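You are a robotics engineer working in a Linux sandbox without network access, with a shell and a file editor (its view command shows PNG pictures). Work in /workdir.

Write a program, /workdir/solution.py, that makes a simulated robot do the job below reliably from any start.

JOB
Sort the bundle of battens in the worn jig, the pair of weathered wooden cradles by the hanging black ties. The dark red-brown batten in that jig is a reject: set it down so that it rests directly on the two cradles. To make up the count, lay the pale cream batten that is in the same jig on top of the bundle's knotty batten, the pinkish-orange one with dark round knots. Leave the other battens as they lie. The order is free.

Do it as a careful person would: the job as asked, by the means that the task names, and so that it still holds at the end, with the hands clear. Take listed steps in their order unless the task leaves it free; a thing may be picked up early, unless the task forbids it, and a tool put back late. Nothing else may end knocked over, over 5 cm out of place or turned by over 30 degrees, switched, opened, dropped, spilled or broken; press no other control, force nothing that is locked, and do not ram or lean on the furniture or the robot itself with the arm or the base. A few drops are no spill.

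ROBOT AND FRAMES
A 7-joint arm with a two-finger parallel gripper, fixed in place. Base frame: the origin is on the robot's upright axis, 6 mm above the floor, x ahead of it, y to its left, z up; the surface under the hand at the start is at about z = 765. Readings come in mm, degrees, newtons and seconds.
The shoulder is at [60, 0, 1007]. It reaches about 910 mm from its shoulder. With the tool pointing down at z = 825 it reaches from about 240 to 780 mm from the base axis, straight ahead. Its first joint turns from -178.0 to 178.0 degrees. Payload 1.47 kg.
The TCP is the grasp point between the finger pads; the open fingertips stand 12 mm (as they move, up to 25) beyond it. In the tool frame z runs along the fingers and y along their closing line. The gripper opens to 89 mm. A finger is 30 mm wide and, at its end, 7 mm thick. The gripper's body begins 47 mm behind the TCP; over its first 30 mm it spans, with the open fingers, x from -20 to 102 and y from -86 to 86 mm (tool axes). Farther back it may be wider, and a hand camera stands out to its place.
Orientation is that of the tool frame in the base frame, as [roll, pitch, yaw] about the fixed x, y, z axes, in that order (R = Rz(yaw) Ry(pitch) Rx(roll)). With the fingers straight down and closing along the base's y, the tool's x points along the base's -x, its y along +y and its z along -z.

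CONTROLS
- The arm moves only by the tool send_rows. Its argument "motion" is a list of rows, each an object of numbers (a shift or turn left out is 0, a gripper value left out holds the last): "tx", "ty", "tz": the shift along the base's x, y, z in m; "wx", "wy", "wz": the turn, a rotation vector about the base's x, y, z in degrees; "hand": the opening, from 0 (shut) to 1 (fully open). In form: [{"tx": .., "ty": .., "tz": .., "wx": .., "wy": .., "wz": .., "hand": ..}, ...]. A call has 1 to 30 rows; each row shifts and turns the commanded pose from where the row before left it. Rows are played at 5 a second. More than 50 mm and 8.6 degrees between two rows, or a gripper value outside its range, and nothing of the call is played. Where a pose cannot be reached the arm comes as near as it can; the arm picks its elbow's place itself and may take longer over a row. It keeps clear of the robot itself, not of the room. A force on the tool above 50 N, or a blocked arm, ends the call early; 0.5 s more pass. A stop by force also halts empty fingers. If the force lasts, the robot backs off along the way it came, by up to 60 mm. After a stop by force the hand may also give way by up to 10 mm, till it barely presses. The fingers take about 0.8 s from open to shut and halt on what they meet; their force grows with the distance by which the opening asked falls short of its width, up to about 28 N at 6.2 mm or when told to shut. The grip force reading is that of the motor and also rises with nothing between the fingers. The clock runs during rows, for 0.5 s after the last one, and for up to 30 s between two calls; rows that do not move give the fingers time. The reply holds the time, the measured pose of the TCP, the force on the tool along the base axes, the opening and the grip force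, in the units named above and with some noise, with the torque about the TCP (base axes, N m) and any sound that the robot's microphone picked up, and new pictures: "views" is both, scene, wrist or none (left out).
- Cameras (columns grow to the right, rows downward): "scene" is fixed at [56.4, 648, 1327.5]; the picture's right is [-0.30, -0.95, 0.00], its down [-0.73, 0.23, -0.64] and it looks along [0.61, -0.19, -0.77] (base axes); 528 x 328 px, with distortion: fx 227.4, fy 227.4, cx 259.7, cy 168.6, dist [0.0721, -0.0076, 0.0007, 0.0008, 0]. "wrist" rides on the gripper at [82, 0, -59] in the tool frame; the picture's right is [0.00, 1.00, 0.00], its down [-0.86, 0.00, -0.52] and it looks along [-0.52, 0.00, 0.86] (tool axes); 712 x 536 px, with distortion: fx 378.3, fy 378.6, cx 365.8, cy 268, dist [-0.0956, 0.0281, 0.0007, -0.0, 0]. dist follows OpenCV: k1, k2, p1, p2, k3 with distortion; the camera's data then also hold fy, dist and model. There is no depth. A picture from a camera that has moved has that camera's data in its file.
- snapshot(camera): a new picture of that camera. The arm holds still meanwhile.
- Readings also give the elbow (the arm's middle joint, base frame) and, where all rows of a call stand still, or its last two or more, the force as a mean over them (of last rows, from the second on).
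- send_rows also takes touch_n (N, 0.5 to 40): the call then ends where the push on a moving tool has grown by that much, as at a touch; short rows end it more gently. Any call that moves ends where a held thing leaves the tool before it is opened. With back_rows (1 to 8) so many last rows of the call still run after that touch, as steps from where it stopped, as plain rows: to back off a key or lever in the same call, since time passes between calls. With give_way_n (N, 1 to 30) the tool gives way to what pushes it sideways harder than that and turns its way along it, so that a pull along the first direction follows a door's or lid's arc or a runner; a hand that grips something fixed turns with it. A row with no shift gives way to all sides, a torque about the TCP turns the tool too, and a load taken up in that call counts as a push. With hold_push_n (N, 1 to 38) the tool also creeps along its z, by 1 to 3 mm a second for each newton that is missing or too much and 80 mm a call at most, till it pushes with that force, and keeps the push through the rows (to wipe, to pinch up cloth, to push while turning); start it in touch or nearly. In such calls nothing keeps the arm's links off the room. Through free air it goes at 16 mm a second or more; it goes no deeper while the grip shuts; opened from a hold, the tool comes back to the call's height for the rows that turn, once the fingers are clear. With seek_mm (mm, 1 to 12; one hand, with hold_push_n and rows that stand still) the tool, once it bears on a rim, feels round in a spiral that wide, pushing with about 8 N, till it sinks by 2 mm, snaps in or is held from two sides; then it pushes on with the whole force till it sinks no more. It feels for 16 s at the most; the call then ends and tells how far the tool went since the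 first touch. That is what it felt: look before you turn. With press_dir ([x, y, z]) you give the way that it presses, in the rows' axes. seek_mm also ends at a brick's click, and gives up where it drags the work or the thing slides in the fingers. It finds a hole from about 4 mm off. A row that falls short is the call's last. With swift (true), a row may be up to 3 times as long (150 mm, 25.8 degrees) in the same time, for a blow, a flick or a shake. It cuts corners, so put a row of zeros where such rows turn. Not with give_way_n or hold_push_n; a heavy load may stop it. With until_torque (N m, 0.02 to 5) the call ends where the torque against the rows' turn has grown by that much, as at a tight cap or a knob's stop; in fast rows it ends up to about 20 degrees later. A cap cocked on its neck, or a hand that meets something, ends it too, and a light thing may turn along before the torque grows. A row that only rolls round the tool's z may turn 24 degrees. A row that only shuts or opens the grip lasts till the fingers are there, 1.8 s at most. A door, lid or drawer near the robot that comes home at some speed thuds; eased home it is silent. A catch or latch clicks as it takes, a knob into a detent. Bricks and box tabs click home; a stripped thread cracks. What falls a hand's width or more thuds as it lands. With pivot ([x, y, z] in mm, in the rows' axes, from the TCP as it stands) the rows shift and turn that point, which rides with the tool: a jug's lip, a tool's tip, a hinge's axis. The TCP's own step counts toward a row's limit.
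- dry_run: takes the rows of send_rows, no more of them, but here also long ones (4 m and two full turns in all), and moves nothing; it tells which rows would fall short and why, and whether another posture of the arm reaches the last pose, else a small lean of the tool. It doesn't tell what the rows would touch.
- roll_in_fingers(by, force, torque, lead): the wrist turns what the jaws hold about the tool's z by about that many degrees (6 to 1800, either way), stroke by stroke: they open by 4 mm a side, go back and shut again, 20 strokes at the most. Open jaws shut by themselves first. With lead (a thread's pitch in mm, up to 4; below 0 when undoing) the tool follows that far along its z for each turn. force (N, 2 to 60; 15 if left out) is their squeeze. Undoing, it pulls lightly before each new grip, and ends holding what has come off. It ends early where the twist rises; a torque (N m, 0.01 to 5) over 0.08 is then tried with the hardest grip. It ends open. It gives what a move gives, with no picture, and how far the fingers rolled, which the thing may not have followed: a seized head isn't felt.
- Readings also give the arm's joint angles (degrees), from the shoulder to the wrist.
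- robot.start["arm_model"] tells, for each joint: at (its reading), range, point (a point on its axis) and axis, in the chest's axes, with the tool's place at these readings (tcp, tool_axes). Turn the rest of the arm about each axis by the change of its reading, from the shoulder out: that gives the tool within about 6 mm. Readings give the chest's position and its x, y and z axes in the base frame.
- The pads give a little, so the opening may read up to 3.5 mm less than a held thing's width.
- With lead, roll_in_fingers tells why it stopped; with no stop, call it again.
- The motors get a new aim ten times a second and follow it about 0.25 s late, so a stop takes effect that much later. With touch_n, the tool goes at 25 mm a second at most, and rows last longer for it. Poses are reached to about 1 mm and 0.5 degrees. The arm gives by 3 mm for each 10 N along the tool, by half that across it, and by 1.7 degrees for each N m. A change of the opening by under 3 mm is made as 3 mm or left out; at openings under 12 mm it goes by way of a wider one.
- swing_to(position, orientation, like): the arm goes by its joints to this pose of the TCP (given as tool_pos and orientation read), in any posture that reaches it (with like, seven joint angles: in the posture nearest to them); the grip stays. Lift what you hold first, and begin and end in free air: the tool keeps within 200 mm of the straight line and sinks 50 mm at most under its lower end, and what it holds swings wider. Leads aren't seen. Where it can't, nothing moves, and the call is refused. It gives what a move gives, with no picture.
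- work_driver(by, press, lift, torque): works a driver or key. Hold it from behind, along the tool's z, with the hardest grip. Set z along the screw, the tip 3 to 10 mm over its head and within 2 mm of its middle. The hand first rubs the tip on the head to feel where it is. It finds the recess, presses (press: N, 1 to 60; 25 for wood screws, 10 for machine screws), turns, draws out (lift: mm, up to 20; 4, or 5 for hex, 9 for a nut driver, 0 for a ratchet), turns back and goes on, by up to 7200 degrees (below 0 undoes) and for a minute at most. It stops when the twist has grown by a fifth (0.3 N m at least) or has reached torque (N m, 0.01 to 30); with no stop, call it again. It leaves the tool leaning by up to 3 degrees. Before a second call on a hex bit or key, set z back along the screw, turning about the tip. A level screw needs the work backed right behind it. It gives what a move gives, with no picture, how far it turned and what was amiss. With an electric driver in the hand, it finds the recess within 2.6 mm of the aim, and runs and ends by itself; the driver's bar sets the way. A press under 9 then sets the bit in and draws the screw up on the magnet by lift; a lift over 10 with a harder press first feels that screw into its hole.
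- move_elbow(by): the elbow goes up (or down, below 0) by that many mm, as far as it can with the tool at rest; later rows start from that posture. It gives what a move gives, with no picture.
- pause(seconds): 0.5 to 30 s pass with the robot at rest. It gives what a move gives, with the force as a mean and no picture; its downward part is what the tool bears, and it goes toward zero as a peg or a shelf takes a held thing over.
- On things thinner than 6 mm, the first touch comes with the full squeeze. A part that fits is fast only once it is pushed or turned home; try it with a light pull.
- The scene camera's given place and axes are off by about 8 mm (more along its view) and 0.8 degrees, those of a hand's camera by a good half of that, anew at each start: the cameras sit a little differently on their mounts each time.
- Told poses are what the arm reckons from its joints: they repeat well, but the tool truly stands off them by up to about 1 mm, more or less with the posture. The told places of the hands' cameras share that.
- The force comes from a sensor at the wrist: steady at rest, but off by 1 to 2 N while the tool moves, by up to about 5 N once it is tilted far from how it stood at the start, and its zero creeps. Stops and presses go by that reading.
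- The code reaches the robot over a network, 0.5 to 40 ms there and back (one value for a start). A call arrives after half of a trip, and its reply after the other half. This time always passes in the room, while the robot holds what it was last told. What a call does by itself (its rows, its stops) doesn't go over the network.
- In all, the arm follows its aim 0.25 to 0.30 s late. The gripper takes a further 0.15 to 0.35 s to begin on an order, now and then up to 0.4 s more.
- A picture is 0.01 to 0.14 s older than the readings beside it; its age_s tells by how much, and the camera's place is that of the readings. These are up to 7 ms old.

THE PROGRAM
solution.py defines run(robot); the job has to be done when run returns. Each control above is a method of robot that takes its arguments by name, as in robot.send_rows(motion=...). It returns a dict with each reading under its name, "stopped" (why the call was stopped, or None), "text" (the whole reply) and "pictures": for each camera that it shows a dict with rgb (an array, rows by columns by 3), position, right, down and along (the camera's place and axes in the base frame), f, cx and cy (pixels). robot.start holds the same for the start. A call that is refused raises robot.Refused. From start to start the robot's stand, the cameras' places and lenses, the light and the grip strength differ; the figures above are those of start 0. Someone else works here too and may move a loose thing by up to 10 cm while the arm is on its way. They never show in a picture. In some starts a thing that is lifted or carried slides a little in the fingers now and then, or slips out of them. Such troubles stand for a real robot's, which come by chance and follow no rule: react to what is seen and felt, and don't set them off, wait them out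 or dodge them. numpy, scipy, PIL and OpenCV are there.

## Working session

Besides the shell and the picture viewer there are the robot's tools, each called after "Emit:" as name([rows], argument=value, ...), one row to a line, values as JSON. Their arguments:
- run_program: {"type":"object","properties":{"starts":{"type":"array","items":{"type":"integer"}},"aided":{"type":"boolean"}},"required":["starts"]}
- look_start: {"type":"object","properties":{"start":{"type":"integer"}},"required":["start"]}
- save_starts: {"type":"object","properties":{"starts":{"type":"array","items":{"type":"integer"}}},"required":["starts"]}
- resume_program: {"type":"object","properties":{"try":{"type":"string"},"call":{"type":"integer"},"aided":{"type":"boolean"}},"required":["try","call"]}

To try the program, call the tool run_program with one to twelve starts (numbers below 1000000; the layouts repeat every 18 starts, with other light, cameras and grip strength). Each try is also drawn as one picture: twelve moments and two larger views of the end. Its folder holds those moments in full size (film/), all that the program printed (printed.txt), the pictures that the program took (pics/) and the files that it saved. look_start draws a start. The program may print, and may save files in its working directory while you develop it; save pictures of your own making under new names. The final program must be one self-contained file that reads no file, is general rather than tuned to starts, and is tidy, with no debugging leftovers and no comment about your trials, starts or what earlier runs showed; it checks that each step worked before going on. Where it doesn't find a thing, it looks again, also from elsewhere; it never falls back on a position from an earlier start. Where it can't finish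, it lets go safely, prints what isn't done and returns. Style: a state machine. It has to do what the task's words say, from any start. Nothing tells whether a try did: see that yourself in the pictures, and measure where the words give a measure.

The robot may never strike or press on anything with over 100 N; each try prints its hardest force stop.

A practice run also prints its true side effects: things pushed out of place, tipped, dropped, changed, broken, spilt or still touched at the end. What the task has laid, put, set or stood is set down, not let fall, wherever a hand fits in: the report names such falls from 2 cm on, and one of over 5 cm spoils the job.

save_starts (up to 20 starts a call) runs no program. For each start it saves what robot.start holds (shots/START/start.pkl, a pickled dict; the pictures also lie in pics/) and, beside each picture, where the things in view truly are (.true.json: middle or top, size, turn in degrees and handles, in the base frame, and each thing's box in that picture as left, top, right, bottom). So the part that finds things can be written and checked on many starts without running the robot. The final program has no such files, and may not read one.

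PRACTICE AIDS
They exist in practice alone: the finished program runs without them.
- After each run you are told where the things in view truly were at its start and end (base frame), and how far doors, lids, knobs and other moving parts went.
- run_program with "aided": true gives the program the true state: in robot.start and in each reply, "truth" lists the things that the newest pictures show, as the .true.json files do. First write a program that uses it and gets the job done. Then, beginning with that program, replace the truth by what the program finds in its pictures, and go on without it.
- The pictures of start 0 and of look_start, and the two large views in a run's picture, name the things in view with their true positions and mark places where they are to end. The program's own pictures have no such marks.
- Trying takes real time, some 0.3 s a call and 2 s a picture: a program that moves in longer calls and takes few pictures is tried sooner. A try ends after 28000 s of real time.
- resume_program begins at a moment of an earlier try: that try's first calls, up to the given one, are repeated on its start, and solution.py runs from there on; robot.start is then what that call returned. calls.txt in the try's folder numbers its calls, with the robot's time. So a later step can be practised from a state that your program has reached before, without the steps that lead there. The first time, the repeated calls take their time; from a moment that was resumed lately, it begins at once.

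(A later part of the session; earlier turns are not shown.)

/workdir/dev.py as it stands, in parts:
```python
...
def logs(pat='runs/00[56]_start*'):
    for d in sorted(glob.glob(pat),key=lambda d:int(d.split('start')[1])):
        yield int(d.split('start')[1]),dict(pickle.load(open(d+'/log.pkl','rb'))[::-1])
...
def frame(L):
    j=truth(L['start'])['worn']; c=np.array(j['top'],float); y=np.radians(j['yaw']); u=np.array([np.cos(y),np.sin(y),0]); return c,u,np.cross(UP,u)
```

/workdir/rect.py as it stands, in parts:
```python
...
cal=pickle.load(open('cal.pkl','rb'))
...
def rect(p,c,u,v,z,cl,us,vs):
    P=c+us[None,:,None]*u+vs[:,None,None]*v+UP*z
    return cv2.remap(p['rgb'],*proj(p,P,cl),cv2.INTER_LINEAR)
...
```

```bash
cd /workdir && ls -la && cat head.py && cat dev.py && cat cal.py
```

```text
total 92
drwxr-xr-x  7 agent agent  4096 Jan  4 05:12 .
drwxr-xr-x 22 root  root   4096 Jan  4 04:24 ..
-rw-r--r--  1 agent agent  2138 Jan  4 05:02 cal.pkl
-rw-r--r--  1 agent agent  2692 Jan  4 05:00 cal.py
drwxr-xr-x  2 agent agent  4096 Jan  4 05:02 dbg
-rw-r--r--  1 agent agent   573 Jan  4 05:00 dev.py
-rw-r--r--  1 agent agent  1108 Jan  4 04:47 head.py
drwxr-xr-x  2 agent agent  4096 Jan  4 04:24 pics
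-rw-r--r--  1 agent agent  1745 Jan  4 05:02 rect.py
drwxr-xr-x 23 agent agent  4096 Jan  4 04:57 runs
drwxr-xr-x 20 agent agent  4096 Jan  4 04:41 shots
-rw-r--r--  1 agent agent   760 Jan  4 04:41 show_truth.py
-rw-r--r--  1 agent agent  5905 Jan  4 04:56 solution.py
drwxr-xr-x  3 agent agent  4096 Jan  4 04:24 start0
-rw-r--r--  1 agent agent   582 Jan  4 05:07 t1.py
-rw-r--r--  1 agent agent  1535 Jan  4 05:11 t2.py
-rw-r--r--  1 agent agent  1403 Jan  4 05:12 t3.py
-rw-r--r--  1 agent agent 13922 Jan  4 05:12 vision.py
-rw-r--r--  1 agent agent   647 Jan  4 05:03 z.py
import numpy as np, pickle
from scipy.spatial.transform import Rotation as Rot
UP=np.array([0,0,1.])
def rot_of(r): return Rot.from_euler('xyz',r['orientation'],degrees=True).as_matrix()
def tool_frame(u,lean):
    a=np.radians(lean)
    z=-UP*np.cos(a)+u*np.sin(a); x=u*np.cos(a)+UP*np.sin(a)
    return np.column_stack([x,np.cross(z,x),z])
class Arm:
    def __init__(s,robot): s.r=robot; s.last=robot.start; s.log=[]
    def rows(s,p,R,step=40,turn=7):
        d=np.array(p)-s.last['tool_pos']; w=Rot.from_matrix(R@rot_of(s.last).T).as_rotvec(degrees=True)
        n=int(max(1,np.ceil(np.linalg.norm(d)/step),np.ceil(np.linalg.norm(w)/turn)))
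        return [dict(zip(('tx','ty','tz','wx','wy','wz'),map(float,[*(d/n/1000),*(w/n)])))]*n
    def move(s,p,R,step=40,turn=7,**k):
        rows=s.rows(p,R,step,turn)
        while rows:
            s.last=s.r.send_rows(motion=rows[:30],**k); rows=rows[30:]
            if s.last['stopped']: print('stopped',s.last['stopped']); break
        return s.last
    def look(s,tag,cam='wrist'):
        q=s.r.snapshot(camera=cam); s.log.append((tag,{**s.last,**q}))
import pickle,glob,re,numpy as np,cv2
from scipy.spatial.transform import Rotation as Rot
UP=np.array([0,0,1.])
def logs(pat='runs/00[56]_start*'):
    for d in sorted(glob.glob(pat),key=lambda d:int(d.split('start')[1])):
        yield int(d.split('start')[1]),dict(pickle.load(open(d+'/log.pkl','rb'))[::-1])
def truth(r):
    return {t['name'].split()[0]:t for t in r['truth'] if t['name']!='wooden batten'}
def frame(L):
    j=truth(L['start'])['worn']; c=np.array(j['top'],float); y=np.radians(j['yaw']); u=np.array([np.cos(y),np.sin(y),0]); return c,u,np.cross(UP,u)
from dev import *
from scipy.optimize import least_squares
import itertools,time
np.set_printoptions(precision=2,suppress=True,linewidth=200)
class View:
    def __init__(s,p):
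        s.rgb=p['rgb']; s.K=np.array([[p['f'],0,p['cx']],[0,p.get('fy',p['f']),p['cy']],[0,0,1]]); s.dist=np.array(p['dist'],float)
        A=np.column_stack([p['right'],p['down'],p['along']]); U,_,Vt=np.linalg.svd(A); s.R0=U@Vt; s.p0=np.array(p['position'],float)
        g=cv2.cvtColor(s.rgb,cv2.COLOR_RGB2GRAY)
        kp,s.des=cv2.SIFT_create(2500,contrastThreshold=0.015).detectAndCompute(g,None)
        s.px=np.array([k.pt for k in kp])
        n=cv2.undistortPointsIter(s.px[:,None],s.K,s.dist,None,None,(3,20,1e-6))[:,0]
        s.rays=np.column_stack([n,np.ones(len(n))]); s.rays/=np.linalg.norm(s.rays,axis=1)[:,None]
def calib(V):
    pairs=[]
    for i,j in itertools.combinations(range(len(V)),2):
        m=cv2.BFMatcher().knnMatch(V[i].des,V[j].des,k=2)
        m=np.array([(a.queryIdx,a.trainIdx) for a,b in m if a.distance<0.75*b.distance])
        if len(m)<10: continue
        m=m[np.linalg.norm(V[i].px[m[:,0]]-V[j].px[m[:,1]],axis=1)>3]
        pairs.append((i,j,V[i].rays[m[:,0]],V[j].rays[m[:,1]]))
    def epi(x,pairs):
        out=[];P=[];R=[]
        for k,v in enumerate(V):
            e=x[6+6*k:12+6*k]
            P.append(v.p0+v.R0@(x[:3]*3+e[:3]*0.4)); R.append(v.R0@Rot.from_rotvec(x[3:6]*0.35+e[3:]*0.04,degrees=True).as_matrix())
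        for i,j,a,b in pairs:
            a=a@R[i].T;b=b@R[j].T;t=P[j]-P[i];t/=np.linalg.norm(t)
            na=np.cross(t,a);nb=np.cross(t,b)
            out.append((na*b).sum(1)/np.sqrt((na**2).sum(1)+(nb**2).sum(1))*378)
        return out
    x=np.zeros(6+6*len(V))
    for gate,sc in((10,2),(2,0.5),(1,0.4)):
        r=epi(x,pairs); P=[(i,j,a[abs(e)<gate],b[abs(e)<gate]) for (i,j,a,b),e in zip(pairs,r)]
        def f(x):
            r=np.concatenate(epi(x,P))/sc
            return np.r_[np.sign(r)*np.sqrt(np.log1p(r*r))*0.7,x]
        s=least_squares(f,x); x=s.x
    cov=np.linalg.inv(s.jac.T@s.jac)
    return x[:3]*3,x[3:6]*.35,np.sqrt(np.diag(cov))[:6]*[3,3,3,.35,.35,.35],[len(p[2]) for p in P],np.median(abs(np.concatenate(epi(x,P))))
if __name__=='__main__':
  out={}
  for s,L in logs():
    t=time.time()
    A={k:View(L[k]['pictures']['wrist']) for k in('start','high','mid','far','spin','side','near','mid2','mid_dark','far_end','near_end')}
    a=calib([A[k] for k in('high','mid','far','spin','side','near')]); b=calib([A[k] for k in('start','mid2','mid_dark','far_end','near_end')])
    print(s,a[0],a[1],a[2],sum(a[3]),round(a[4],2),'|',b[0],b[1],round(time.time()-t,1)); out[s]=a[:2]
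  pickle.dump(out,open('cal.pkl','wb'))
```

```bash
cd /workdir && cat vision.py && cat t3.py
```

```text
import itertools
from dataclasses import dataclass, replace

import cv2
import numpy as np
from scipy import ndimage
from scipy.optimize import least_squares
from scipy.spatial.transform import Rotation

UP = np.array([0.0, 0.0, 1.0])

# Nominal sizes (mm). They only seed the searches; the real ones are measured.
WIDTH, THICKNESS, LENGTH = 32.0, 22.0, 1280.0
BUNDLE_LEVEL = 870.0

# Colours are handled as tones: log brightness, log red/green, log green/blue. Light and white balance only shift
# them, so each batten's tone is given relative to the dark batten's, which is read off the pictures.
TONE_OFFSET = {
    "dark": np.array([0.0, 0.0, 0.0]),
    "knotty": np.array([0.26, -0.065, 0.07]),
    "pale": np.array([0.62, -0.335, -0.07]),
}
TONE_SPREAD = np.array([0.2, 0.075, 0.09])
EDGE_STEP = np.array([0.16, 0.06, 0.07])


def unit(vector):
    return vector / np.linalg.norm(vector)


def heading(degrees):
    return np.array([np.cos(np.radians(degrees)), np.sin(np.radians(degrees)), 0.0])


def turn(vector_degrees):
    return Rotation.from_rotvec(vector_degrees, degrees=True).as_matrix()


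def ramp(value, low, high):
    return np.nan_to_num(np.clip((value - low) / (high - low), 0.0, 1.0))


def likeness(tone, wanted, spread=TONE_SPREAD):
    """1 where a tone is the wanted one, falling to 0 for other tones and unseen places."""
    return np.nan_to_num(np.exp(-0.5 * (((tone - wanted) / spread) ** 2).sum(-1)))


def contrast(first, second):
    """0 for equal tones, rising towards 1 for clearly different ones."""
    step = np.nan_to_num((((first - second) / EDGE_STEP) ** 2).sum(-1))
    return step / (step + 1.0)


class View:
    """A picture with its camera. `mount` corrects the told camera: a shift (mm) and a turn (degrees)."""

    def __init__(self, picture, mount=None):
        self.rgb = picture["rgb"]
        self.lens = np.array([[picture["f"], 0, picture["cx"]],
                              [0, picture.get("fy", picture["f"]), picture["cy"]], [0, 0, 1]], float)
        self.dist = np.array(picture.get("dist", np.zeros(5)), float)
        self.told_place = np.array(picture["position"], float)
        told = np.column_stack([picture["right"], picture["down"], picture["along"]])
        self.told_axes = Rotation.from_matrix(told).as_matrix()
        self.correct(np.zeros(6) if mount is None else mount)
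        log = np.log(cv2.GaussianBlur(self.rgb.astype(np.float32), (0, 0), 0.7) + 6.0)
        self.tone = np.dstack([log.mean(2), log[..., 0] - log[..., 1], log[..., 1] - log[..., 2]])

    def corrected(self, mount):
        return self.told_place + self.told_axes @ mount[:3], self.told_axes @ turn(mount[3:])

    def correct(self, mount):
        self.place, self.axes = self.corrected(mount)

    def sample(self, points):
        """The tones seen at a 2-D array of points of the room; NaN outside the picture."""
        local = ((points - self.place) @ self.axes).astype(np.float32)
        depth = np.maximum(local[..., 2], 1.0)
        x, y = local[..., 0] / depth, local[..., 1] / depth
        r2 = np.minimum(x * x + y * y, 4.0)
        k1, k2, p1, p2, k3 = self.dist[:5]
        gain = 1 + r2 * (k1 + r2 * (k2 + r2 * k3))
        column = (x * gain + 2 * p1 * x * y + p2 * (r2 + 2 * x * x)) * self.lens[0, 0] + self.lens[0, 2]
        row = (y * gain + 2 * p2 * x * y + p1 * (r2 + 2 * y * y)) * self.lens[1, 1] + self.lens[1, 2]
        column[r2 >= 4.0] = -10
        return cv2.remap(self.tone, column.astype(np.float32), row.astype(np.float32), cv2.INTER_LINEAR,
                         borderMode=cv2.BORDER_CONSTANT, borderValue=(np.nan,) * 3)

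    def features(self):
        """Pixels, viewing rays (camera axes) and descriptors of the picture's marked points."""
        grey = cv2.cvtColor(self.rgb, cv2.COLOR_RGB2GRAY)
        points, descriptors = cv2.SIFT_create(2000, contrastThreshold=0.015).detectAndCompute(grey, None)
        if len(points) < 10:
            return None
        pixels = np.array([point.pt for point in points])
        flat = cv2.undistortPointsIter(pixels[:, None], self.lens, self.dist, None, None, (3, 20, 1e-6))[:, 0]
        rays = np.column_stack([flat, np.ones(len(flat))])
        return pixels, rays / np.linalg.norm(rays, axis=1, keepdims=True), descriptors


@dataclass
class Jig:
    """The jig's frame: u along the bundle, away from the robot; v across, towards the free part of the cradles.
    The origin lies on top of the bundle's middle batten."""
    origin: np.ndarray
    u: np.ndarray
    v: np.ndarray
    tone: np.ndarray

    def point(self, u, v, z):
        u, v, z = (np.asarray(value, float)[..., None] for value in (u, v, z))
        return self.origin + u * self.u + v * self.v + z * UP

    def coordinates(self, point):
        return (point - self.origin) @ np.column_stack([self.u, self.v, UP])


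def find_bundle(view):
    """Looks for the long stripes of the bundle (knotty, yellow, dark, side by side).
    Returns the length over which they show, and the jig's frame."""
    cell, half = 4.0, 1400.0
    ticks = np.arange(-half, half + 1, cell)
    x, y = np.meshgrid(ticks, ticks)
    layers = [view.sample(np.dstack([x, y, np.full_like(x, BUNDLE_LEVEL + rise)])) for rise in (0, THICKNESS)]
    along, across = np.meshgrid(ticks[::5], ticks, indexing="ij")
    spacing = int(round(WIDTH / cell))

    def stripes(yaw):
        u, v = heading(yaw), heading(yaw + 90)
        maps = [((along * u[k] + across * v[k] + half) / cell).astype(np.float32) for k in (0, 1)]
        lower, upper = (cv2.remap(layer, *maps, cv2.INTER_LINEAR, borderValue=(np.nan,) * 3) for layer in layers)
        yellow, upper = (sum(np.roll(tone, k, 1) for k in range(-2, 3)) / 5 for tone in (lower, upper))
        for side in (1, -1):
            knotty, dark = np.roll(yellow, side * spacing, 1), np.roll(upper, -side * (spacing + 1), 1)
            match = (ramp(yellow[..., 2] - dark[..., 2], 0.05, 0.25) * ramp(yellow[..., 2] - knotty[..., 2], 0.0, 0.18)
                     * ramp(knotty[..., 0] - dark[..., 0], 0.03, 0.2) * ramp(dark[..., 1] - yellow[..., 1], 0.0, 0.07)
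                     * ramp(knotty[..., 1] - yellow[..., 1], -0.15, -0.04) * ramp(dark[..., 1], 0.08, 0.2))
            column = int(match.sum(0).argmax())
            yield match[:, column].sum(), yaw, side, column, match[:, column], dark[:, column]

    def best(yaws):
        return max((found for yaw in yaws for found in stripes(yaw)), key=lambda found: found[0])

    yaw = best(np.arange(0, 180, 2.0))[1]
    score, yaw, side, column, match, tones = best(yaw + np.arange(-1.5, 1.6, 0.5))
    if score < 1:
        return 0.0, None
    showing = match > 0.25 * match.max()
    first, last = np.percentile(along[showing, 0], (3, 97))
    u, v = heading(yaw), heading(yaw + 90)
    origin = u * (first + last) / 2 + v * ticks[column] + UP * BUNDLE_LEVEL
    return score * 5 * cell, Jig(origin, u if u @ origin > 0 else -u, side * v, np.median(tones[showing], axis=0))


@dataclass
class Batten:
    """A batten's top face in the jig's frame: its middle line is v + skew * u across and z + pitch * u up."""
    v: float
    skew: float
    z: float
    pitch: float
    width: float
    thickness: float
    near: float = np.nan
    far: float = np.nan
    clarity: float = 0.0

    def v_at(self, u):
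        return self.v + self.skew * u

    def z_at(self, u):
        return self.z + self.pitch * u

    @property
    def middle(self):
        return (self.near + self.far) / 2


def side_face(camera, v, z, thickness):
    """How far, on the plane of a top edge at (v, z), the lower edge under it appears from it."""
    return (camera[1] - v) * thickness / (camera[2] - z + thickness)


def stripe_evidence(view, jig, us, vs, zs, tone, width, thickness):
    """How much each place of a (u, v) grid looks like the middle of a batten's top of this tone.
    The grid's v rises evenly along its rows."""
    camera = jig.coordinates(view.place)
    step = vs[0, 1] - vs[0, 0]
    seen = view.sample(jig.point(us, vs, zs))
    hidden = np.isnan(seen[..., 0])
    inside = ndimage.uniform_filter1d(likeness(seen, tone), int((width - 6) / step) | 1, axis=1)
    reach = max(1, int(round(2.0 / step)))
    edges = contrast(np.roll(seen, reach, 1), np.roll(seen, -reach, 1))
    edges = ndimage.convolve1d(edges, np.array([0.25, 0.5, 0.25]), axis=1)
    rows, columns = np.indices(edges.shape)

    def edge_at(offset):
        return ndimage.map_coordinates(edges, [rows, columns + offset / step], order=1)

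    outline = []
    for sign in (1, -1):
        face = np.maximum(0.0, sign * side_face(camera, vs + sign * width / 2, zs, thickness))
        outline.append(np.maximum(edge_at(sign * width / 2), edge_at(sign * (width / 2 + face))))
    return np.where(hidden, np.nan, inside * np.sqrt(outline[0] * outline[1]))


def search_batten(views, jig, tone, across, heights, skews, pitches, width, thickness):
    """Tries all straight lines within these ranges and returns the one that looks most like the batten."""
    us, vs = np.meshgrid(np.arange(-800, 801, 20.0), np.arange(across[0] - 100, across[1] + 100, 2.0), indexing="ij")
    zs = np.arange(heights[0], heights[1] + 1, 4.0)
    evidence = np.array([np.nansum([stripe_evidence(view, jig, us, vs, z, tone, width, thickness) for view in views],
                                   axis=0) for z in zs])
    columns = np.flatnonzero((vs[0] >= across[0]) & (vs[0] <= across[1]))
    best_score, best = 0.0, None
    for skew, pitch in itertools.product(skews, pitches):
        total = np.zeros((len(zs), len(columns)))
        for row, u in enumerate(us[:, 0]):
            levels = np.clip(np.arange(len(zs)) + int(round(pitch * u / 4.0)), 0, len(zs) - 1)
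            total += evidence[levels, row][:, np.clip(columns + int(round(skew * u / 2.0)), 0, vs.shape[1] - 1)]
        total *= 1.0 - 2.0 * abs(pitch)
        if total.max() > best_score:
            level, column = np.unravel_index(total.argmax(), total.shape)
            best_score, best = total.max(), Batten(vs[0, columns[column]], skew, zs[level], pitch, width, thickness)
    return best


def outline_points(view, jig, batten, tone, window):
    """Points of the batten's outline in one picture: rows of u, v, z, side, and the camera's v and z."""
    camera = jig.coordinates(view.place)
    stations = np.arange(-800, 801, 10.0)
    offsets = np.arange(-50, 50.1, 0.5)
    us, across = np.meshgrid(stations, offsets, indexing="ij")
    seen = sum(view.sample(jig.point(us + du, batten.v_at(us + du) + across, batten.z_at(us + du)))
               for du in (-3.0, 0.0, 3.0)) / 3
    own = np.median(seen[:, np.abs(offsets) < batten.width / 4], axis=1)
    unlike = contrast(seen / 1.5, own[:, None] / 1.5)
    rise = np.roll(unlike, -3, 1) - np.roll(unlike, 3, 1)
    usable = (likeness(own, tone) > 0.15) & ~np.isnan(seen[..., 0]).any(1)
    points = []
    for row, sign in itertools.product(np.flatnonzero(usable), (1, -1)):
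        u, v, z = stations[row], batten.v_at(stations[row]), batten.z_at(stations[row])
        face = max(0.0, sign * side_face(camera, v + sign * batten.width / 2, z, batten.thickness))
        beyond = sign * offsets - batten.width / 2
        strength = np.where((beyond > -window) & (beyond < face + window), sign * rise[row], 0.0)
        if strength.max() > 0.2:
            points.append((u, v + offsets[strength.argmax()], z, sign, camera[1], camera[2]))
    return np.array(points).reshape(-1, 6)


def fit_batten(views, jig, batten, tone, leeway=(20.0, 0.05, 10.0, 0.005, 2.0)):
    """Fits v, skew, z, pitch and width to the outline in all pictures; `leeway` is how far each may stray."""
    names = ("v", "skew", "z", "pitch", "width")
    seed = np.array([getattr(batten, name) for name in names])

    def moved(change):
        return replace(batten, **dict(zip(names, seed + change * leeway)))

    def misfit(change):
        trial = moved(change)
        edge = trial.v_at(u) + sign * trial.width / 2
        upper, lower = (camera_v + (edge - camera_v) * (camera_z - z) / (camera_z - trial.z_at(u) + drop) - v
                        for drop in (0.0, trial.thickness))
        faces_camera = sign * (camera_v - edge) > 0
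        return np.where(faces_camera & (np.abs(lower) < np.abs(upper) + 2.0), lower, upper)

    def cost(change):
        error = misfit(change) / 2.0
        return np.r_[np.sign(error) * np.sqrt(np.log1p(error ** 2)), change]

    change = np.zeros(5)
    for window in (7.0, 5.0):
        points = np.vstack([outline_points(view, jig, moved(change), tone, window) for view in views])
        if len(points) < 12:
            return None
        u, v, z, sign, camera_v, camera_z = points.T
        change = least_squares(cost, change).x
    return moved(change)


def trace_batten(views, jig, batten, tone):
    """Follows the batten along its line. Fills in its ends, where they are seen, and how clearly it shows."""
    stations = np.arange(-1100, 1101, 3.0)
    us, across = np.meshgrid(stations, np.arange(-45, 45.1, 1.5), indexing="ij")
    middle = np.abs(across[0]) <= 3.1
    evidence = np.array([stripe_evidence(view, jig, us, batten.v_at(us) + across, batten.z_at(us), tone,
                                         batten.width, batten.thickness)[:, middle].max(1) for view in views])
    seen = ~np.isnan(evidence).all(0)
    evidence = np.nan_to_num(evidence).max(0)
    gain = np.where(seen, np.minimum(evidence, 0.45) - 0.25, 0.0).cumsum()
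    last = int((gain - np.minimum.accumulate(gain)).argmax())
    first = int(last - gain[last::-1].argmin())
    if not seen[first:last].any():
        return batten
    near = stations[first] + 1.5 if first > 6 and seen[first - 6:first].all() else np.nan
    far = stations[last] + 1.5 if last < len(seen) - 6 and seen[last:last + 6].all() else np.nan
    return replace(batten, near=near, far=far, clarity=evidence[first:last + 1].sum() * 3.0 / LENGTH)
from dev import *
from vision import *
import time,sys
np.set_printoptions(precision=2,suppress=True,linewidth=200)
cal=pickle.load(open('cal.pkl','rb'))
def show(nm,b,j,t,c,u,v):
    if b is None: return nm+' none'
    d=np.array(t['centre'])+UP*11; q=j.coordinates(d); yaw=np.degrees(np.arctan2(j.u[1],j.u[0])+np.arctan(b.skew))
    return '%s dv%5.1f dz%5.1f du%5.1f len%5.0f y%6.2f p%5.2f w%4.1f c%.2f'%(nm[0],b.v_at(q[0])-q[1],b.z_at(q[0])-q[2],b.middle-q[0],b.far-b.near-t['size'][0],yaw-np.degrees(np.arctan2(u[1],u[0])),np.degrees(b.pitch),b.width,b.clarity)
for s,L in logs():
    c,u,v=frame(L); m=np.r_[cal[s][0],cal[s][1]]
    t=time.time()
    V={k:View(L[k]['pictures']['wrist'],m) for k in('mid','near','far','spin','side','mid_dark','far_end','near_end')}
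    sc0,j=find_bundle(View(L['start']['pictures']['scene']))
    sc,j2=find_bundle(V['mid']); j.tone=j2.tone
    o=[]
    for nm,ac in(('knotty',(-60,-10)),('dark',(-90,260)),('pale',(-90,260))):
        vs=[V[k] for k in('mid','near','far','spin')]
        tone=j.tone+TONE_OFFSET[nm]
        b=search_batten(vs,j,tone,ac,(-50,60),np.arange(-.08,.081,.005),(0,),32,22)
        b=fit_batten(vs,j,b,tone); b=trace_batten(vs,j,b,tone)
        o.append(show(nm,b,j,truth(L['mid'])[nm],c,u,v))
    d=j2.origin-c
    print('%2d'%s,round(sc0),round(sc),'%5.1f'%np.degrees(np.arctan2(j2.u@v,j2.u@u)),' | '.join(o),round(time.time()-t,1))
```

```bash
cd /workdir && cat solution.py | sed -n '/^def /,$p' | tail -n 190; ls runs; ls runs/* | head -40
```

```text
def print(*a): _f.write(' '.join(map(str,a))+'\n'); _f.flush()
from scipy.spatial.transform import Rotation as Rot
UP=np.array([0,0,1.])
def rot_of(r): return Rot.from_euler('xyz',r['orientation'],degrees=True).as_matrix()
def tool_frame(u,lean):
    a=np.radians(lean)
    z=-UP*np.cos(a)+u*np.sin(a); x=u*np.cos(a)+UP*np.sin(a)
    return np.column_stack([x,np.cross(z,x),z])
class Arm:
    def __init__(s,robot): s.r=robot; s.last=robot.start; s.log=[]
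    def rows(s,p,R,step=40,turn=7):
        d=np.array(p)-s.last['tool_pos']; w=Rot.from_matrix(R@rot_of(s.last).T).as_rotvec(degrees=True)
        n=int(max(1,np.ceil(np.linalg.norm(d)/step),np.ceil(np.linalg.norm(w)/turn)))
        return [dict(zip(('tx','ty','tz','wx','wy','wz'),map(float,[*(d/n/1000),*(w/n)])))]*n
    def move(s,p,R,step=40,turn=7,**k):
        rows=s.rows(p,R,step,turn)
        while rows:
            s.last=s.r.send_rows(motion=rows[:30],**k); rows=rows[30:]
            if s.last['stopped']: print('stopped',s.last['stopped']); break
        return s.last
    def look(s,tag,cam='wrist'):
        q=s.r.snapshot(camera=cam); s.log.append((tag,{**s.last,**q}))
def span(p,R):
    d=np.array(p)-247*R[:,2]-[60,0,1007]; al=d@R[:,2]
    return np.hypot(np.sqrt(d@d-al*al)-76,al)
def run(robot):
    a=Arm(robot)
    T={t['name']:t for t in robot.start['truth']}
    j=T['worn bundling jig']; c=np.array(j['top'],float); y=np.radians(j['yaw']); u=np.array([np.cos(y),np.sin(y),0]); v=np.cross(UP,u)
    a.log.append(('start',robot.start))
    seen={}
    def note(tag):
        for t in a.last['truth']:
            if t['name'][:4] in('dark','pale','knot'):
                T[t['name']]=t
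                d=np.array(t['centre'])-c; s=(tuple(t['centre']),t['yaw'],t['tilt'])
                if seen.get(t['name'])!=s: print('   ',tag,a.last['clock'],t['name'][:5],np.round([d@u,d@v,d[2]],1),t['yaw']-j['yaw'],t['tilt'],t['foot_top_z'])
                seen[t['name']]=s
    def rep(tag):
        a.last=robot.pause(seconds=0.6); l=a.last
        d=np.array(l['tool_pos'])-c; F=np.array(l['wrist_force']); M=np.array(l['torque'])
        print(tag,'t',l['clock'],'uvz',np.round([d@u,d@v,d[2]],1),'F',np.round([F@u,F@v,F[2]],2),'M',np.round([M@u,M@v,M[2]],3),l['grip_width'],l['grasp_force'],l['joint angles']); note(tag)
        return F[2]
    def hand(w):
        a.last=robot.send_rows(motion=[{'hand':w/88.8}])
    def swing(p,R):
        az=np.degrees(np.arctan2(p[1],p[0]-60)); yaw=np.degrees(np.arctan2(R[1,0],R[0,0]))
        a.last=robot.swing_to(position=list(map(float,p)),orientation=list(map(float,Rot.from_matrix(R).as_euler('xyz',degrees=True))),like=[az,-10,0,110,0,80,(az-yaw+180)%360-180])
    note('start')
    p=np.array(a.last['tool_pos']); p[2]=1200
    a.move(p,rot_of(a.last))
    swing(np.array([560,0,1330.]),tool_frame(np.array([1,0,0.]),31)); note('high'); a.look('high'); a.look('sc','scene')
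    def view(tag,du,dv,dz,lean,roll=0,spin=0):
        R=Rot.from_rotvec(u*roll,degrees=True).as_matrix()@Rot.from_rotvec(UP*spin,degrees=True).as_matrix()@tool_frame(u,lean)
        tgt=c+du*u+dv*v+UP*dz-R@[86,0,-65]
        if span(tgt,R)>640: print(tag,'span',span(tgt,R))
        a.move(tgt,R); e=np.linalg.norm(np.array(a.last['tool_pos'])-tgt)
        if e>3: print(tag,'short',e,a.last['joint angles'])
        note(tag); a.look(tag)
    swing(c-40*v+UP*320-40*u,tool_frame(u,31)); view('mid',0,-40,430,31)
    view('far',150,-40,430,50)
    view('spin',0,-120,430,31,0,60)
    view('side',0,-220,400,31,20)
    view('near',-380,-40,430,20)
    swing(c-60*v+UP*230,tool_frame(u,15)); note('swing'); a.look('mid2')
    for nm in('pale sapwood batten','dark heartwood batten'):
      for attempt in range(3):
        note('plan')
        b=np.array(T[nm]['centre'],float)
        kn=T['knotty batten']
        if nm[0]=='p': goal=np.array(kn['centre'])+UP*22-13*u; gy=j['yaw']-0.7
        else: goal=c+v*15+UP*11; gy=j['yaw']
        def fr(yaw,lean): return tool_frame(np.array([np.cos(np.radians(yaw)),np.sin(np.radians(yaw)),0]),lean)
        for lean in range(0,41,5):
            off=min(lean,30)
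            if max(span(b-off*u+UP*h,fr(j['yaw'],lean)) for h in(17,100))<640 and span(goal-off*u+UP*17,fr(gy,lean))<640: break
        print('lean',lean)
        def grip_point(b,R): return b-off*u+UP*(-11+3)+UP*15*np.sin(np.radians(lean))-25*R[:,2]
        R=fr(T[nm]['yaw'],lean); g=grip_point(b,R)
        a.move(g+UP*110,R); note('over'); a.look('over'+nm[:4]); hand(56)
        b=np.array(T[nm]['centre'],float); R=fr(T[nm]['yaw'],lean); g=grip_point(b,R)
        a.move(g+UP*45,R); note('over2'); a.look('over2'+nm[:4])
        b=np.array(T[nm]['centre'],float); R=fr(T[nm]['yaw'],lean); g=grip_point(b,R)
        a.move(g+UP*35,R);a.move(g,R,step=10); f0=rep('at grip'); hand(0)
        a.move(g+UP*8,R,step=4); rep('lift')
        top=c[2]+66+12+g[2]-(b[2]-11)
        a.move([g[0],g[1],top],R,step=12); rep('up'); a.look('held'+nm[:4])
        R2=fr(gy,lean); g2=grip_point(goal,R2)
        a.move([g2[0],g2[1],top],R2,step=12); rep('across'); a.look('across'+nm[:4]); a.look('sc','scene')
        if a.last['grip_width']<25:
            print('LOST'); a.last=robot.pause(seconds=1); note('lost'); hand(56); a.move(np.array(a.last['tool_pos'])+UP*100,R); view('lost',0,-40,430,31); a.look('sc','scene'); continue
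        a.move(g2+UP*8,R2,step=12); rep('low')
        a.move(g2-UP*6,R2,step=2,touch_n=4); f=rep('touch')
        for k in range(5):
            if f>f0-1: break
            a.last=robot.send_rows(motion=[{'tz':-0.001}]); f=rep('push')
        hand(52); rep('open'); a.move(np.array(a.last['tool_pos'])+UP*110,R2); a.look('after'+nm[:4]); note('after')
        break
      view('mid_'+nm[:4],0,-40,430,31)
    view('far_end',150,-40,430,50)
    view('near_end',-380,-40,430,20)
    pickle.dump(a.log,open('log.pkl','wb'))
002_start0
003_start0
004_start0
005_start1
005_start10
005_start2
005_start3
005_start6
005_start9
006_start11
006_start12
006_start13
006_start14
006_start15
006_start16
006_start17
006_start18
006_start4
006_start5
006_start7
006_start8
runs/002_start0:
calls.txt
film
film.png
pics
printed.txt
solution.py

runs/003_start0:
calls.txt
film
film.png
log.pkl
pics
printed.txt
solution.py

runs/004_start0:
calls.txt
film
film.png
log.pkl
pics
printed.txt
solution.py

runs/005_start1:
calls.txt
film
film.png
log.pkl
pics
printed.txt
solution.py

runs/005_start10:
calls.txt
film
film.png
log.pkl
```

```bash
cd /workdir && cat rect.py t2.py; python t3.py; ls runs/005_start1/pics | head -40
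```

```text
from dev import *
np.set_printoptions(precision=2,suppress=True,linewidth=220)
cal=pickle.load(open('cal.pkl','rb'))
def proj(p,P,c=None):
    A=np.column_stack([p['right'],p['down'],p['along']]); pos=np.array(p['position'])
    if c is not None: pos=pos+A@c[0]; A=A@Rot.from_rotvec(c[1],degrees=True).as_matrix()
    q=(P-pos)@A; x=q[...,0]/q[...,2]; y=q[...,1]/q[...,2]; r=x*x+y*y; k1,k2,p1,p2,k3=p['dist']
    g=1+k1*r+k2*r*r
    X=(x*g+2*p1*x*y+p2*(r+2*x*x))*p['f']+p['cx']; Y=(y*g+p1*(r+2*y*y)+2*p2*x*y)*p['fy']+p['cy']
    bad=(q[...,2]<10)|(r>4); X[bad]=-9
    return X.astype('f4'),Y.astype('f4')
def rect(p,c,u,v,z,cl,us,vs):
    P=c+us[None,:,None]*u+vs[:,None,None]*v+UP*z
    return cv2.remap(p['rgb'],*proj(p,P,cl),cv2.INTER_LINEAR)
if __name__=='__main__':
  tiles=[]
  for s,L in logs():
    c,u,v=frame(L)
    us=np.arange(-720,720,2.);vs=np.arange(150,-200,-2.)
    a=rect(L['far_end']['pictures']['wrist'],c,u,v,22,cal[s],us,vs); b=rect(L['near_end']['pictures']['wrist'],c,u,v,22,cal[s],us,vs); m=rect(L['mid_dark']['pictures']['wrist'],c,u,v,22,cal[s],us,vs)
    a[:,us<200]=m[:,us<200]; a[:,us<-200]=b[:,us<-200]; tiles.append(a)
    row=[]
    for cam,tag in(('wrist','mid'),('scene','start')):
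      o=[]
      for nm,vv,z in(('dark',-50,66),('yel',-88,44),('knot',-120,44),('pale',65,22),('stain',115,-60),('plank',-165,-60)):
        im=rect(L[tag]['pictures'][cam],c,u,v,z,cal[s] if cam=='wrist' else None,np.arange(-200,200,4.),np.arange(vv-5,vv+6,2.)).reshape(-1,3)
        l=np.log(np.median(im,0)+1.); o.append('%s %4.2f %5.2f %5.2f'%(nm[0],l.mean(),l[0]-l[1],l[1]-l[2]))
      print('%2d'%s,cam,' | '.join(o))
  im=np.vstack([np.hstack(tiles[i:i+2]) for i in range(0,18,2)]); cv2.imwrite('dbg/r.png',im[...,::-1])
from dev import *
from vision import *
np.set_printoptions(precision=2,suppress=True,linewidth=220)
cal=pickle.load(open('cal.pkl','rb'))
acc={}
for s,L in logs():
    c,u,v=frame(L); m=np.r_[cal[s][0],cal[s][1]]
    j=Jig(c,u,v,None)
    def tone(tag,v0,k,z,us):
        V=View(L[tag]['pictures']['wrist'],m)
        U,W=np.meshgrid(us,np.arange(-6,7,2.),indexing='ij')
        return V.sample(j.point(U,v0+k*U+W,z)).mean(1)
    ref=np.nanmedian(tone('mid',-85,-.012,44,np.arange(-250,250,5.)),0)
    for nm,v0,k,z,tags in(('knot',-118,-.012,44,('near','mid','far','side','spin')),('yel',-85,-.012,44,('near','mid','far','side','spin')),('dark',-50,0,66,('near','mid','far','side','spin')),('pale',65,0,22,('near','mid','far','side','spin')),('pale2',-119,-.012,66,('near_end','mid_dark','far_end')),('dark2',15,0,22,('near_end','mid_dark','far_end')),('third',-52,-.012,44,('near_end','mid_dark','far_end')),('stain',100,0,-60,('mid_dark',))):
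        for tag in tags:
            us={'near':np.arange(-600,-250,10.),'mid':np.arange(-250,250,10.),'far':np.arange(200,600,10.)}.get(tag.split('_')[0],np.arange(-250,250,10.))
            if nm=='pale2' and tag=='mid_dark': us=np.arange(0,250,10.)
            acc.setdefault((nm,tag),[]).append(tone(tag,v0,k,z,us)-ref)
    acc.setdefault(('ref',''),[]).append(ref[None])
for k,a in acc.items():
    a=np.array(a); f=a.reshape(-1,3)
    print('%-18s'%(k,),'med',np.nanmedian(f,0),'p10',np.nanpercentile(f,10,0),'p90',np.nanpercentile(f,90,0),'start sd',np.nanstd(np.nanmedian(a,1),0))
 1 223 336  -2.0 k dv  0.6 dz -2.2 du 20.4 len  -42 y -0.49 p-0.04 w27.0 c0.53 | d dv -1.2 dz -2.8 du -2.4 len   -4 y  0.02 p 0.06 w29.8 c0.59 | p dv  0.3 dz -6.2 du 13.8 len  -17 y -0.00 p 0.04 w30.4 c0.51 3.2
 2 493 320  -2.5 k dv -0.6 dz -0.9 du 11.3 len  -27 y -1.06 p-0.02 w27.0 c0.57 | d dv -1.5 dz -1.3 du -0.9 len   -1 y -0.53 p-0.09 w29.1 c0.60 | p dv  1.3 dz -5.2 du  3.8 len    7 y -0.39 p-0.38 w29.7 c0.58 3.1
 3 647 331  -2.0 k dv  1.1 dz -0.2 du 22.7 len  -36 y -0.63 p-0.02 w27.0 c0.55 | d dv -0.1 dz -0.4 du  2.9 len   -1 y -0.09 p-0.03 w29.3 c0.58 | p dv  4.1 dz -9.1 du  8.3 len   22 y  0.11 p-0.28 w28.6 c0.63 3.1
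 4 602 290  -2.0 k dv -1.3 dz  2.4 du 13.3 len  -33 y -1.08 p 0.11 w27.5 c0.58 | d dv -1.6 dz  0.9 du -2.1 len   -4 y -0.56 p 0.11 w29.6 c0.59 | p dv  1.5 dz -6.1 du  6.2 len   16 y -0.41 p-0.33 w29.0 c0.74 3.2
 5 593 300  -1.0 k dv  0.8 dz  0.5 du 10.1 len  -24 y -0.26 p 0.02 w26.9 c0.52 | d dv -0.4 dz -1.3 du 65.2 len -133 y  0.26 p 0.12 w29.6 c0.54 | p dv  2.0 dz -5.8 du  4.7 len   13 y  0.40 p-0.26 w29.6 c0.62 3.0
 6 377 324  -2.0 k dv  1.2 dz -1.7 du 49.0 len  -90 y -0.59 p-0.16 w27.4 c0.51 | d dv -0.3 dz -1.7 du -0.1 len    5 y  0.01 p-0.19 w29.7 c0.57 | p dv  1.6 dz -3.5 du 35.7 len  -47 y  0.25 p-0.57 w29.6 c0.45 3.2
 7 655 239  -1.5 k dv  0.7 dz -1.4 du 11.0 len  -27 y -0.10 p-0.09 w26.8 c0.58 | d dv -0.6 dz -1.9 du -1.7 len   -7 y  0.42 p 0.08 w29.5 c0.61 | p dv  1.7 dz -8.0 du  5.2 len   10 y  0.59 p-0.37 w28.8 c0.71 3.4
 8 436 359  -3.0 k dv  0.3 dz -0.1 du 44.1 len  -96 y -1.03 p 0.12 w26.8 c0.53 | d dv -1.3 dz -1.6 du -1.3 len   -4 y -0.54 p 0.07 w29.4 c0.60 | p dv  1.9 dz -9.3 du  8.9 len   13 y -0.39 p-0.33 w28.9 c0.66 3.2
 9 577 318  -2.0 k dv  0.9 dz  2.4 du 21.7 len  -42 y -1.08 p-0.15 w26.8 c0.56 | d dv  0.8 dz  3.1 du -0.7 len   -7 y -0.51 p-0.01 w28.9 c0.60 | p dv  3.4 dz -4.2 du  5.9 len   13 y -0.38 p-0.35 w28.5 c0.61 3.2
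10 542 349  -2.0 k dv  0.2 dz  4.5 du 18.0 len  -57 y -0.56 p-0.02 w26.1 c0.55 | d dv -1.6 dz  4.7 du -4.8 len  -16 y -0.04 p-0.05 w28.9 c0.57 | p dv -1.0 dz  1.3 du  5.2 len   -8 y  0.09 p-0.40 w28.2 c0.72 3.2
11 690 244  -1.0 k dv  0.6 dz -1.9 du 11.1 len  -24 y -0.79 p-0.07 w27.1 c0.58 | d dv -1.2 dz -2.7 du  1.0 len   -4 y -0.24 p-0.10 w29.3 c0.58 | p dv  1.6 dz-10.2 du  6.9 len   16 y -0.08 p-0.38 w29.5 c0.56 3.0
12 570 303  -1.0 k dv -0.7 dz -2.5 du 19.1 len  -39 y -0.55 p 0.07 w27.3 c0.59 | d dv -0.9 dz -4.1 du -0.0 len    2 y -0.04 p-0.09 w29.6 c0.64 | p dv  2.8 dz-10.5 du  5.0 len   19 y  0.07 p-0.29 w29.7 c0.79 3.0
13 282 318  -1.0 k dv  0.9 dz  0.3 du 12.3 len  -27 y -0.65 p-0.03 w27.0 c0.57 | d dv  0.0 dz -1.1 du -1.2 len   -4 y -0.14 p 0.13 w29.7 c0.61 | p dv  0.4 dz -1.4 du -0.9 len   -2 y -0.12 p 0.08 w30.1 c0.63 3.0
14 577 272  -2.0 k dv  1.5 dz  1.1 du  5.9 len  -27 y -0.18 p 0.11 w26.8 c0.58 | d dv  0.3 dz  0.5 du -6.7 len  -10 y  0.30 p 0.28 w29.6 c0.60 | p dv  1.7 dz -5.2 du  2.0 len   10 y  0.46 p-0.30 w29.3 c0.65 2.9
15 423 271  -2.0 k dv -0.9 dz -2.9 du-13.6 len  -27 y176.43 p 0.14 w27.5 c0.59 | d dv -1.6 dz -3.2 du  3.9 len   -4 y175.88 p-0.13 w29.5 c0.62 | p dv  1.5 dz-10.5 du -3.2 len   16 y175.75 p 0.32 w29.5 c0.79 3.0
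16 434 297  -2.0 k dv -0.1 dz -0.2 du 19.0 len  -39 y -0.75 p-0.08 w27.3 c0.55 | d dv -0.6 dz -1.2 du -5.0 len   -1 y -0.26 p 0.23 w30.3 c0.59 | p dv  3.3 dz -8.2 du  4.3 len   19 y -0.03 p-0.33 w28.8 c0.56 2.9
17 584 265  -1.5 k dv -0.3 dz -1.2 du 15.8 len  -33 y -0.05 p-0.02 w27.0 c0.59 | d dv -1.4 dz -2.8 du -2.0 len   -1 y  0.50 p 0.10 w29.3 c0.61 | p dv  1.6 dz -8.5 du  5.2 len   13 y  0.59 p-0.07 w29.9 c0.68 3.0
18 541 290  -2.0 k dv  0.0 dz -3.6 du 10.8 len  -18 y -0.77 p-0.12 w27.5 c0.62 | d dv  0.3 dz -4.3 du  1.0 len    2 y -0.20 p-0.18 w29.5 c0.63 | p dv  1.7 dz -8.3 du  4.0 len   16 y -0.06 p-0.39 w29.6 c0.75 2.8
000_scene.json
000_scene.png
000_wrist.json
000_wrist.png
004_wrist.json
004_wrist.png
005_scene.json
005_scene.png
007_wrist.json
007_wrist.png
009_wrist.json
009_wrist.png
012_wrist.json
012_wrist.png
014_wrist.json
014_wrist.png
017_wrist.json
017_wrist.png
019_wrist.json
019_wrist.png
021_wrist.json
021_wrist.png
025_wrist.json
025_wrist.png
035_wrist.json
035_wrist.png
040_wrist.json
040_wrist.png
041_scene.json
041_scene.png
055_wrist.json
055_wrist.png
057_wrist.json
057_wrist.png
060_wrist.json
060_wrist.png
063_wrist.json
063_wrist.png
074_wrist.json
074_wrist.png
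```

View /workdir/runs/005_start1/film.png

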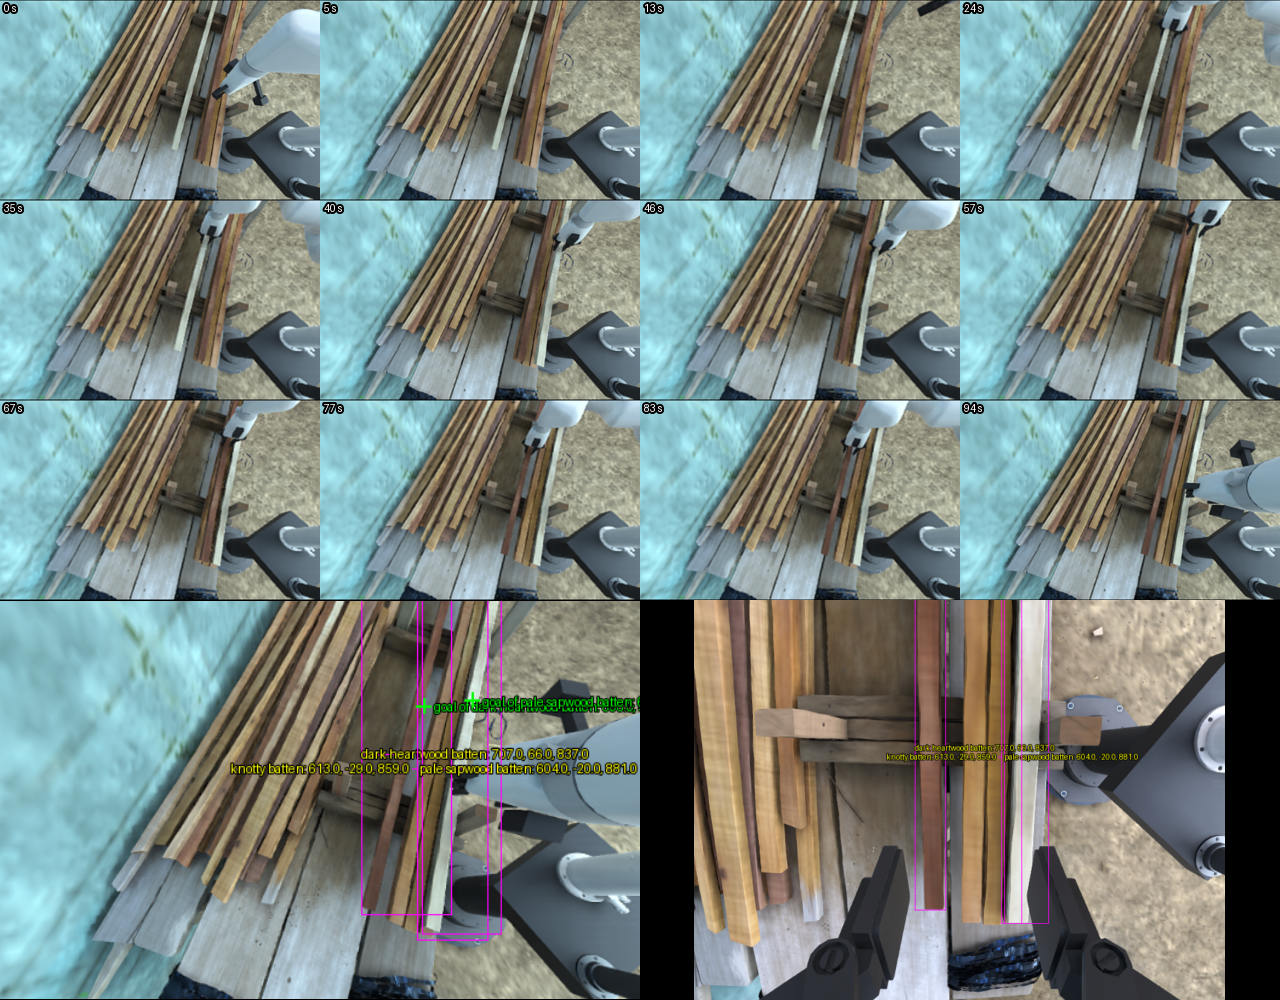

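```bash
cd /workdir && cat > r2.py <<'EOF'
from rect import *
import sys
rows=[]
for s,L in logs():
    if s not in (5,6,8,10): continue
    c,u,v=frame(L)
    us=np.arange(-760,760,1.6);vs=np.arange(140,-170,-1.6)
    a=rect(L['far']['pictures']['wrist'],c,u,v,44,cal[s],us,vs); b=rect(L['near']['pictures']['wrist'],c,u,v,44,cal[s],us,vs); m=rect(L['mid']['pictures']['wrist'],c,u,v,44,cal[s],us,vs)
    a[:,us<200]=m[:,us<200]; a[:,us<-200]=b[:,us<-200]; rows.append(a)
cv2.imwrite('dbg/r.png',np.vstack(rows)[...,::-1])
S={s:L for s,L in logs() if s in (6,8)}
cv2.imwrite('dbg/s.png',np.vstack([np.hstack([S[s][k]['pictures']['wrist']['rgb'] for k in ('near','far')]) for s in S])[...,::-1])
EOF
python r2.py
```

```text
(no output)
```

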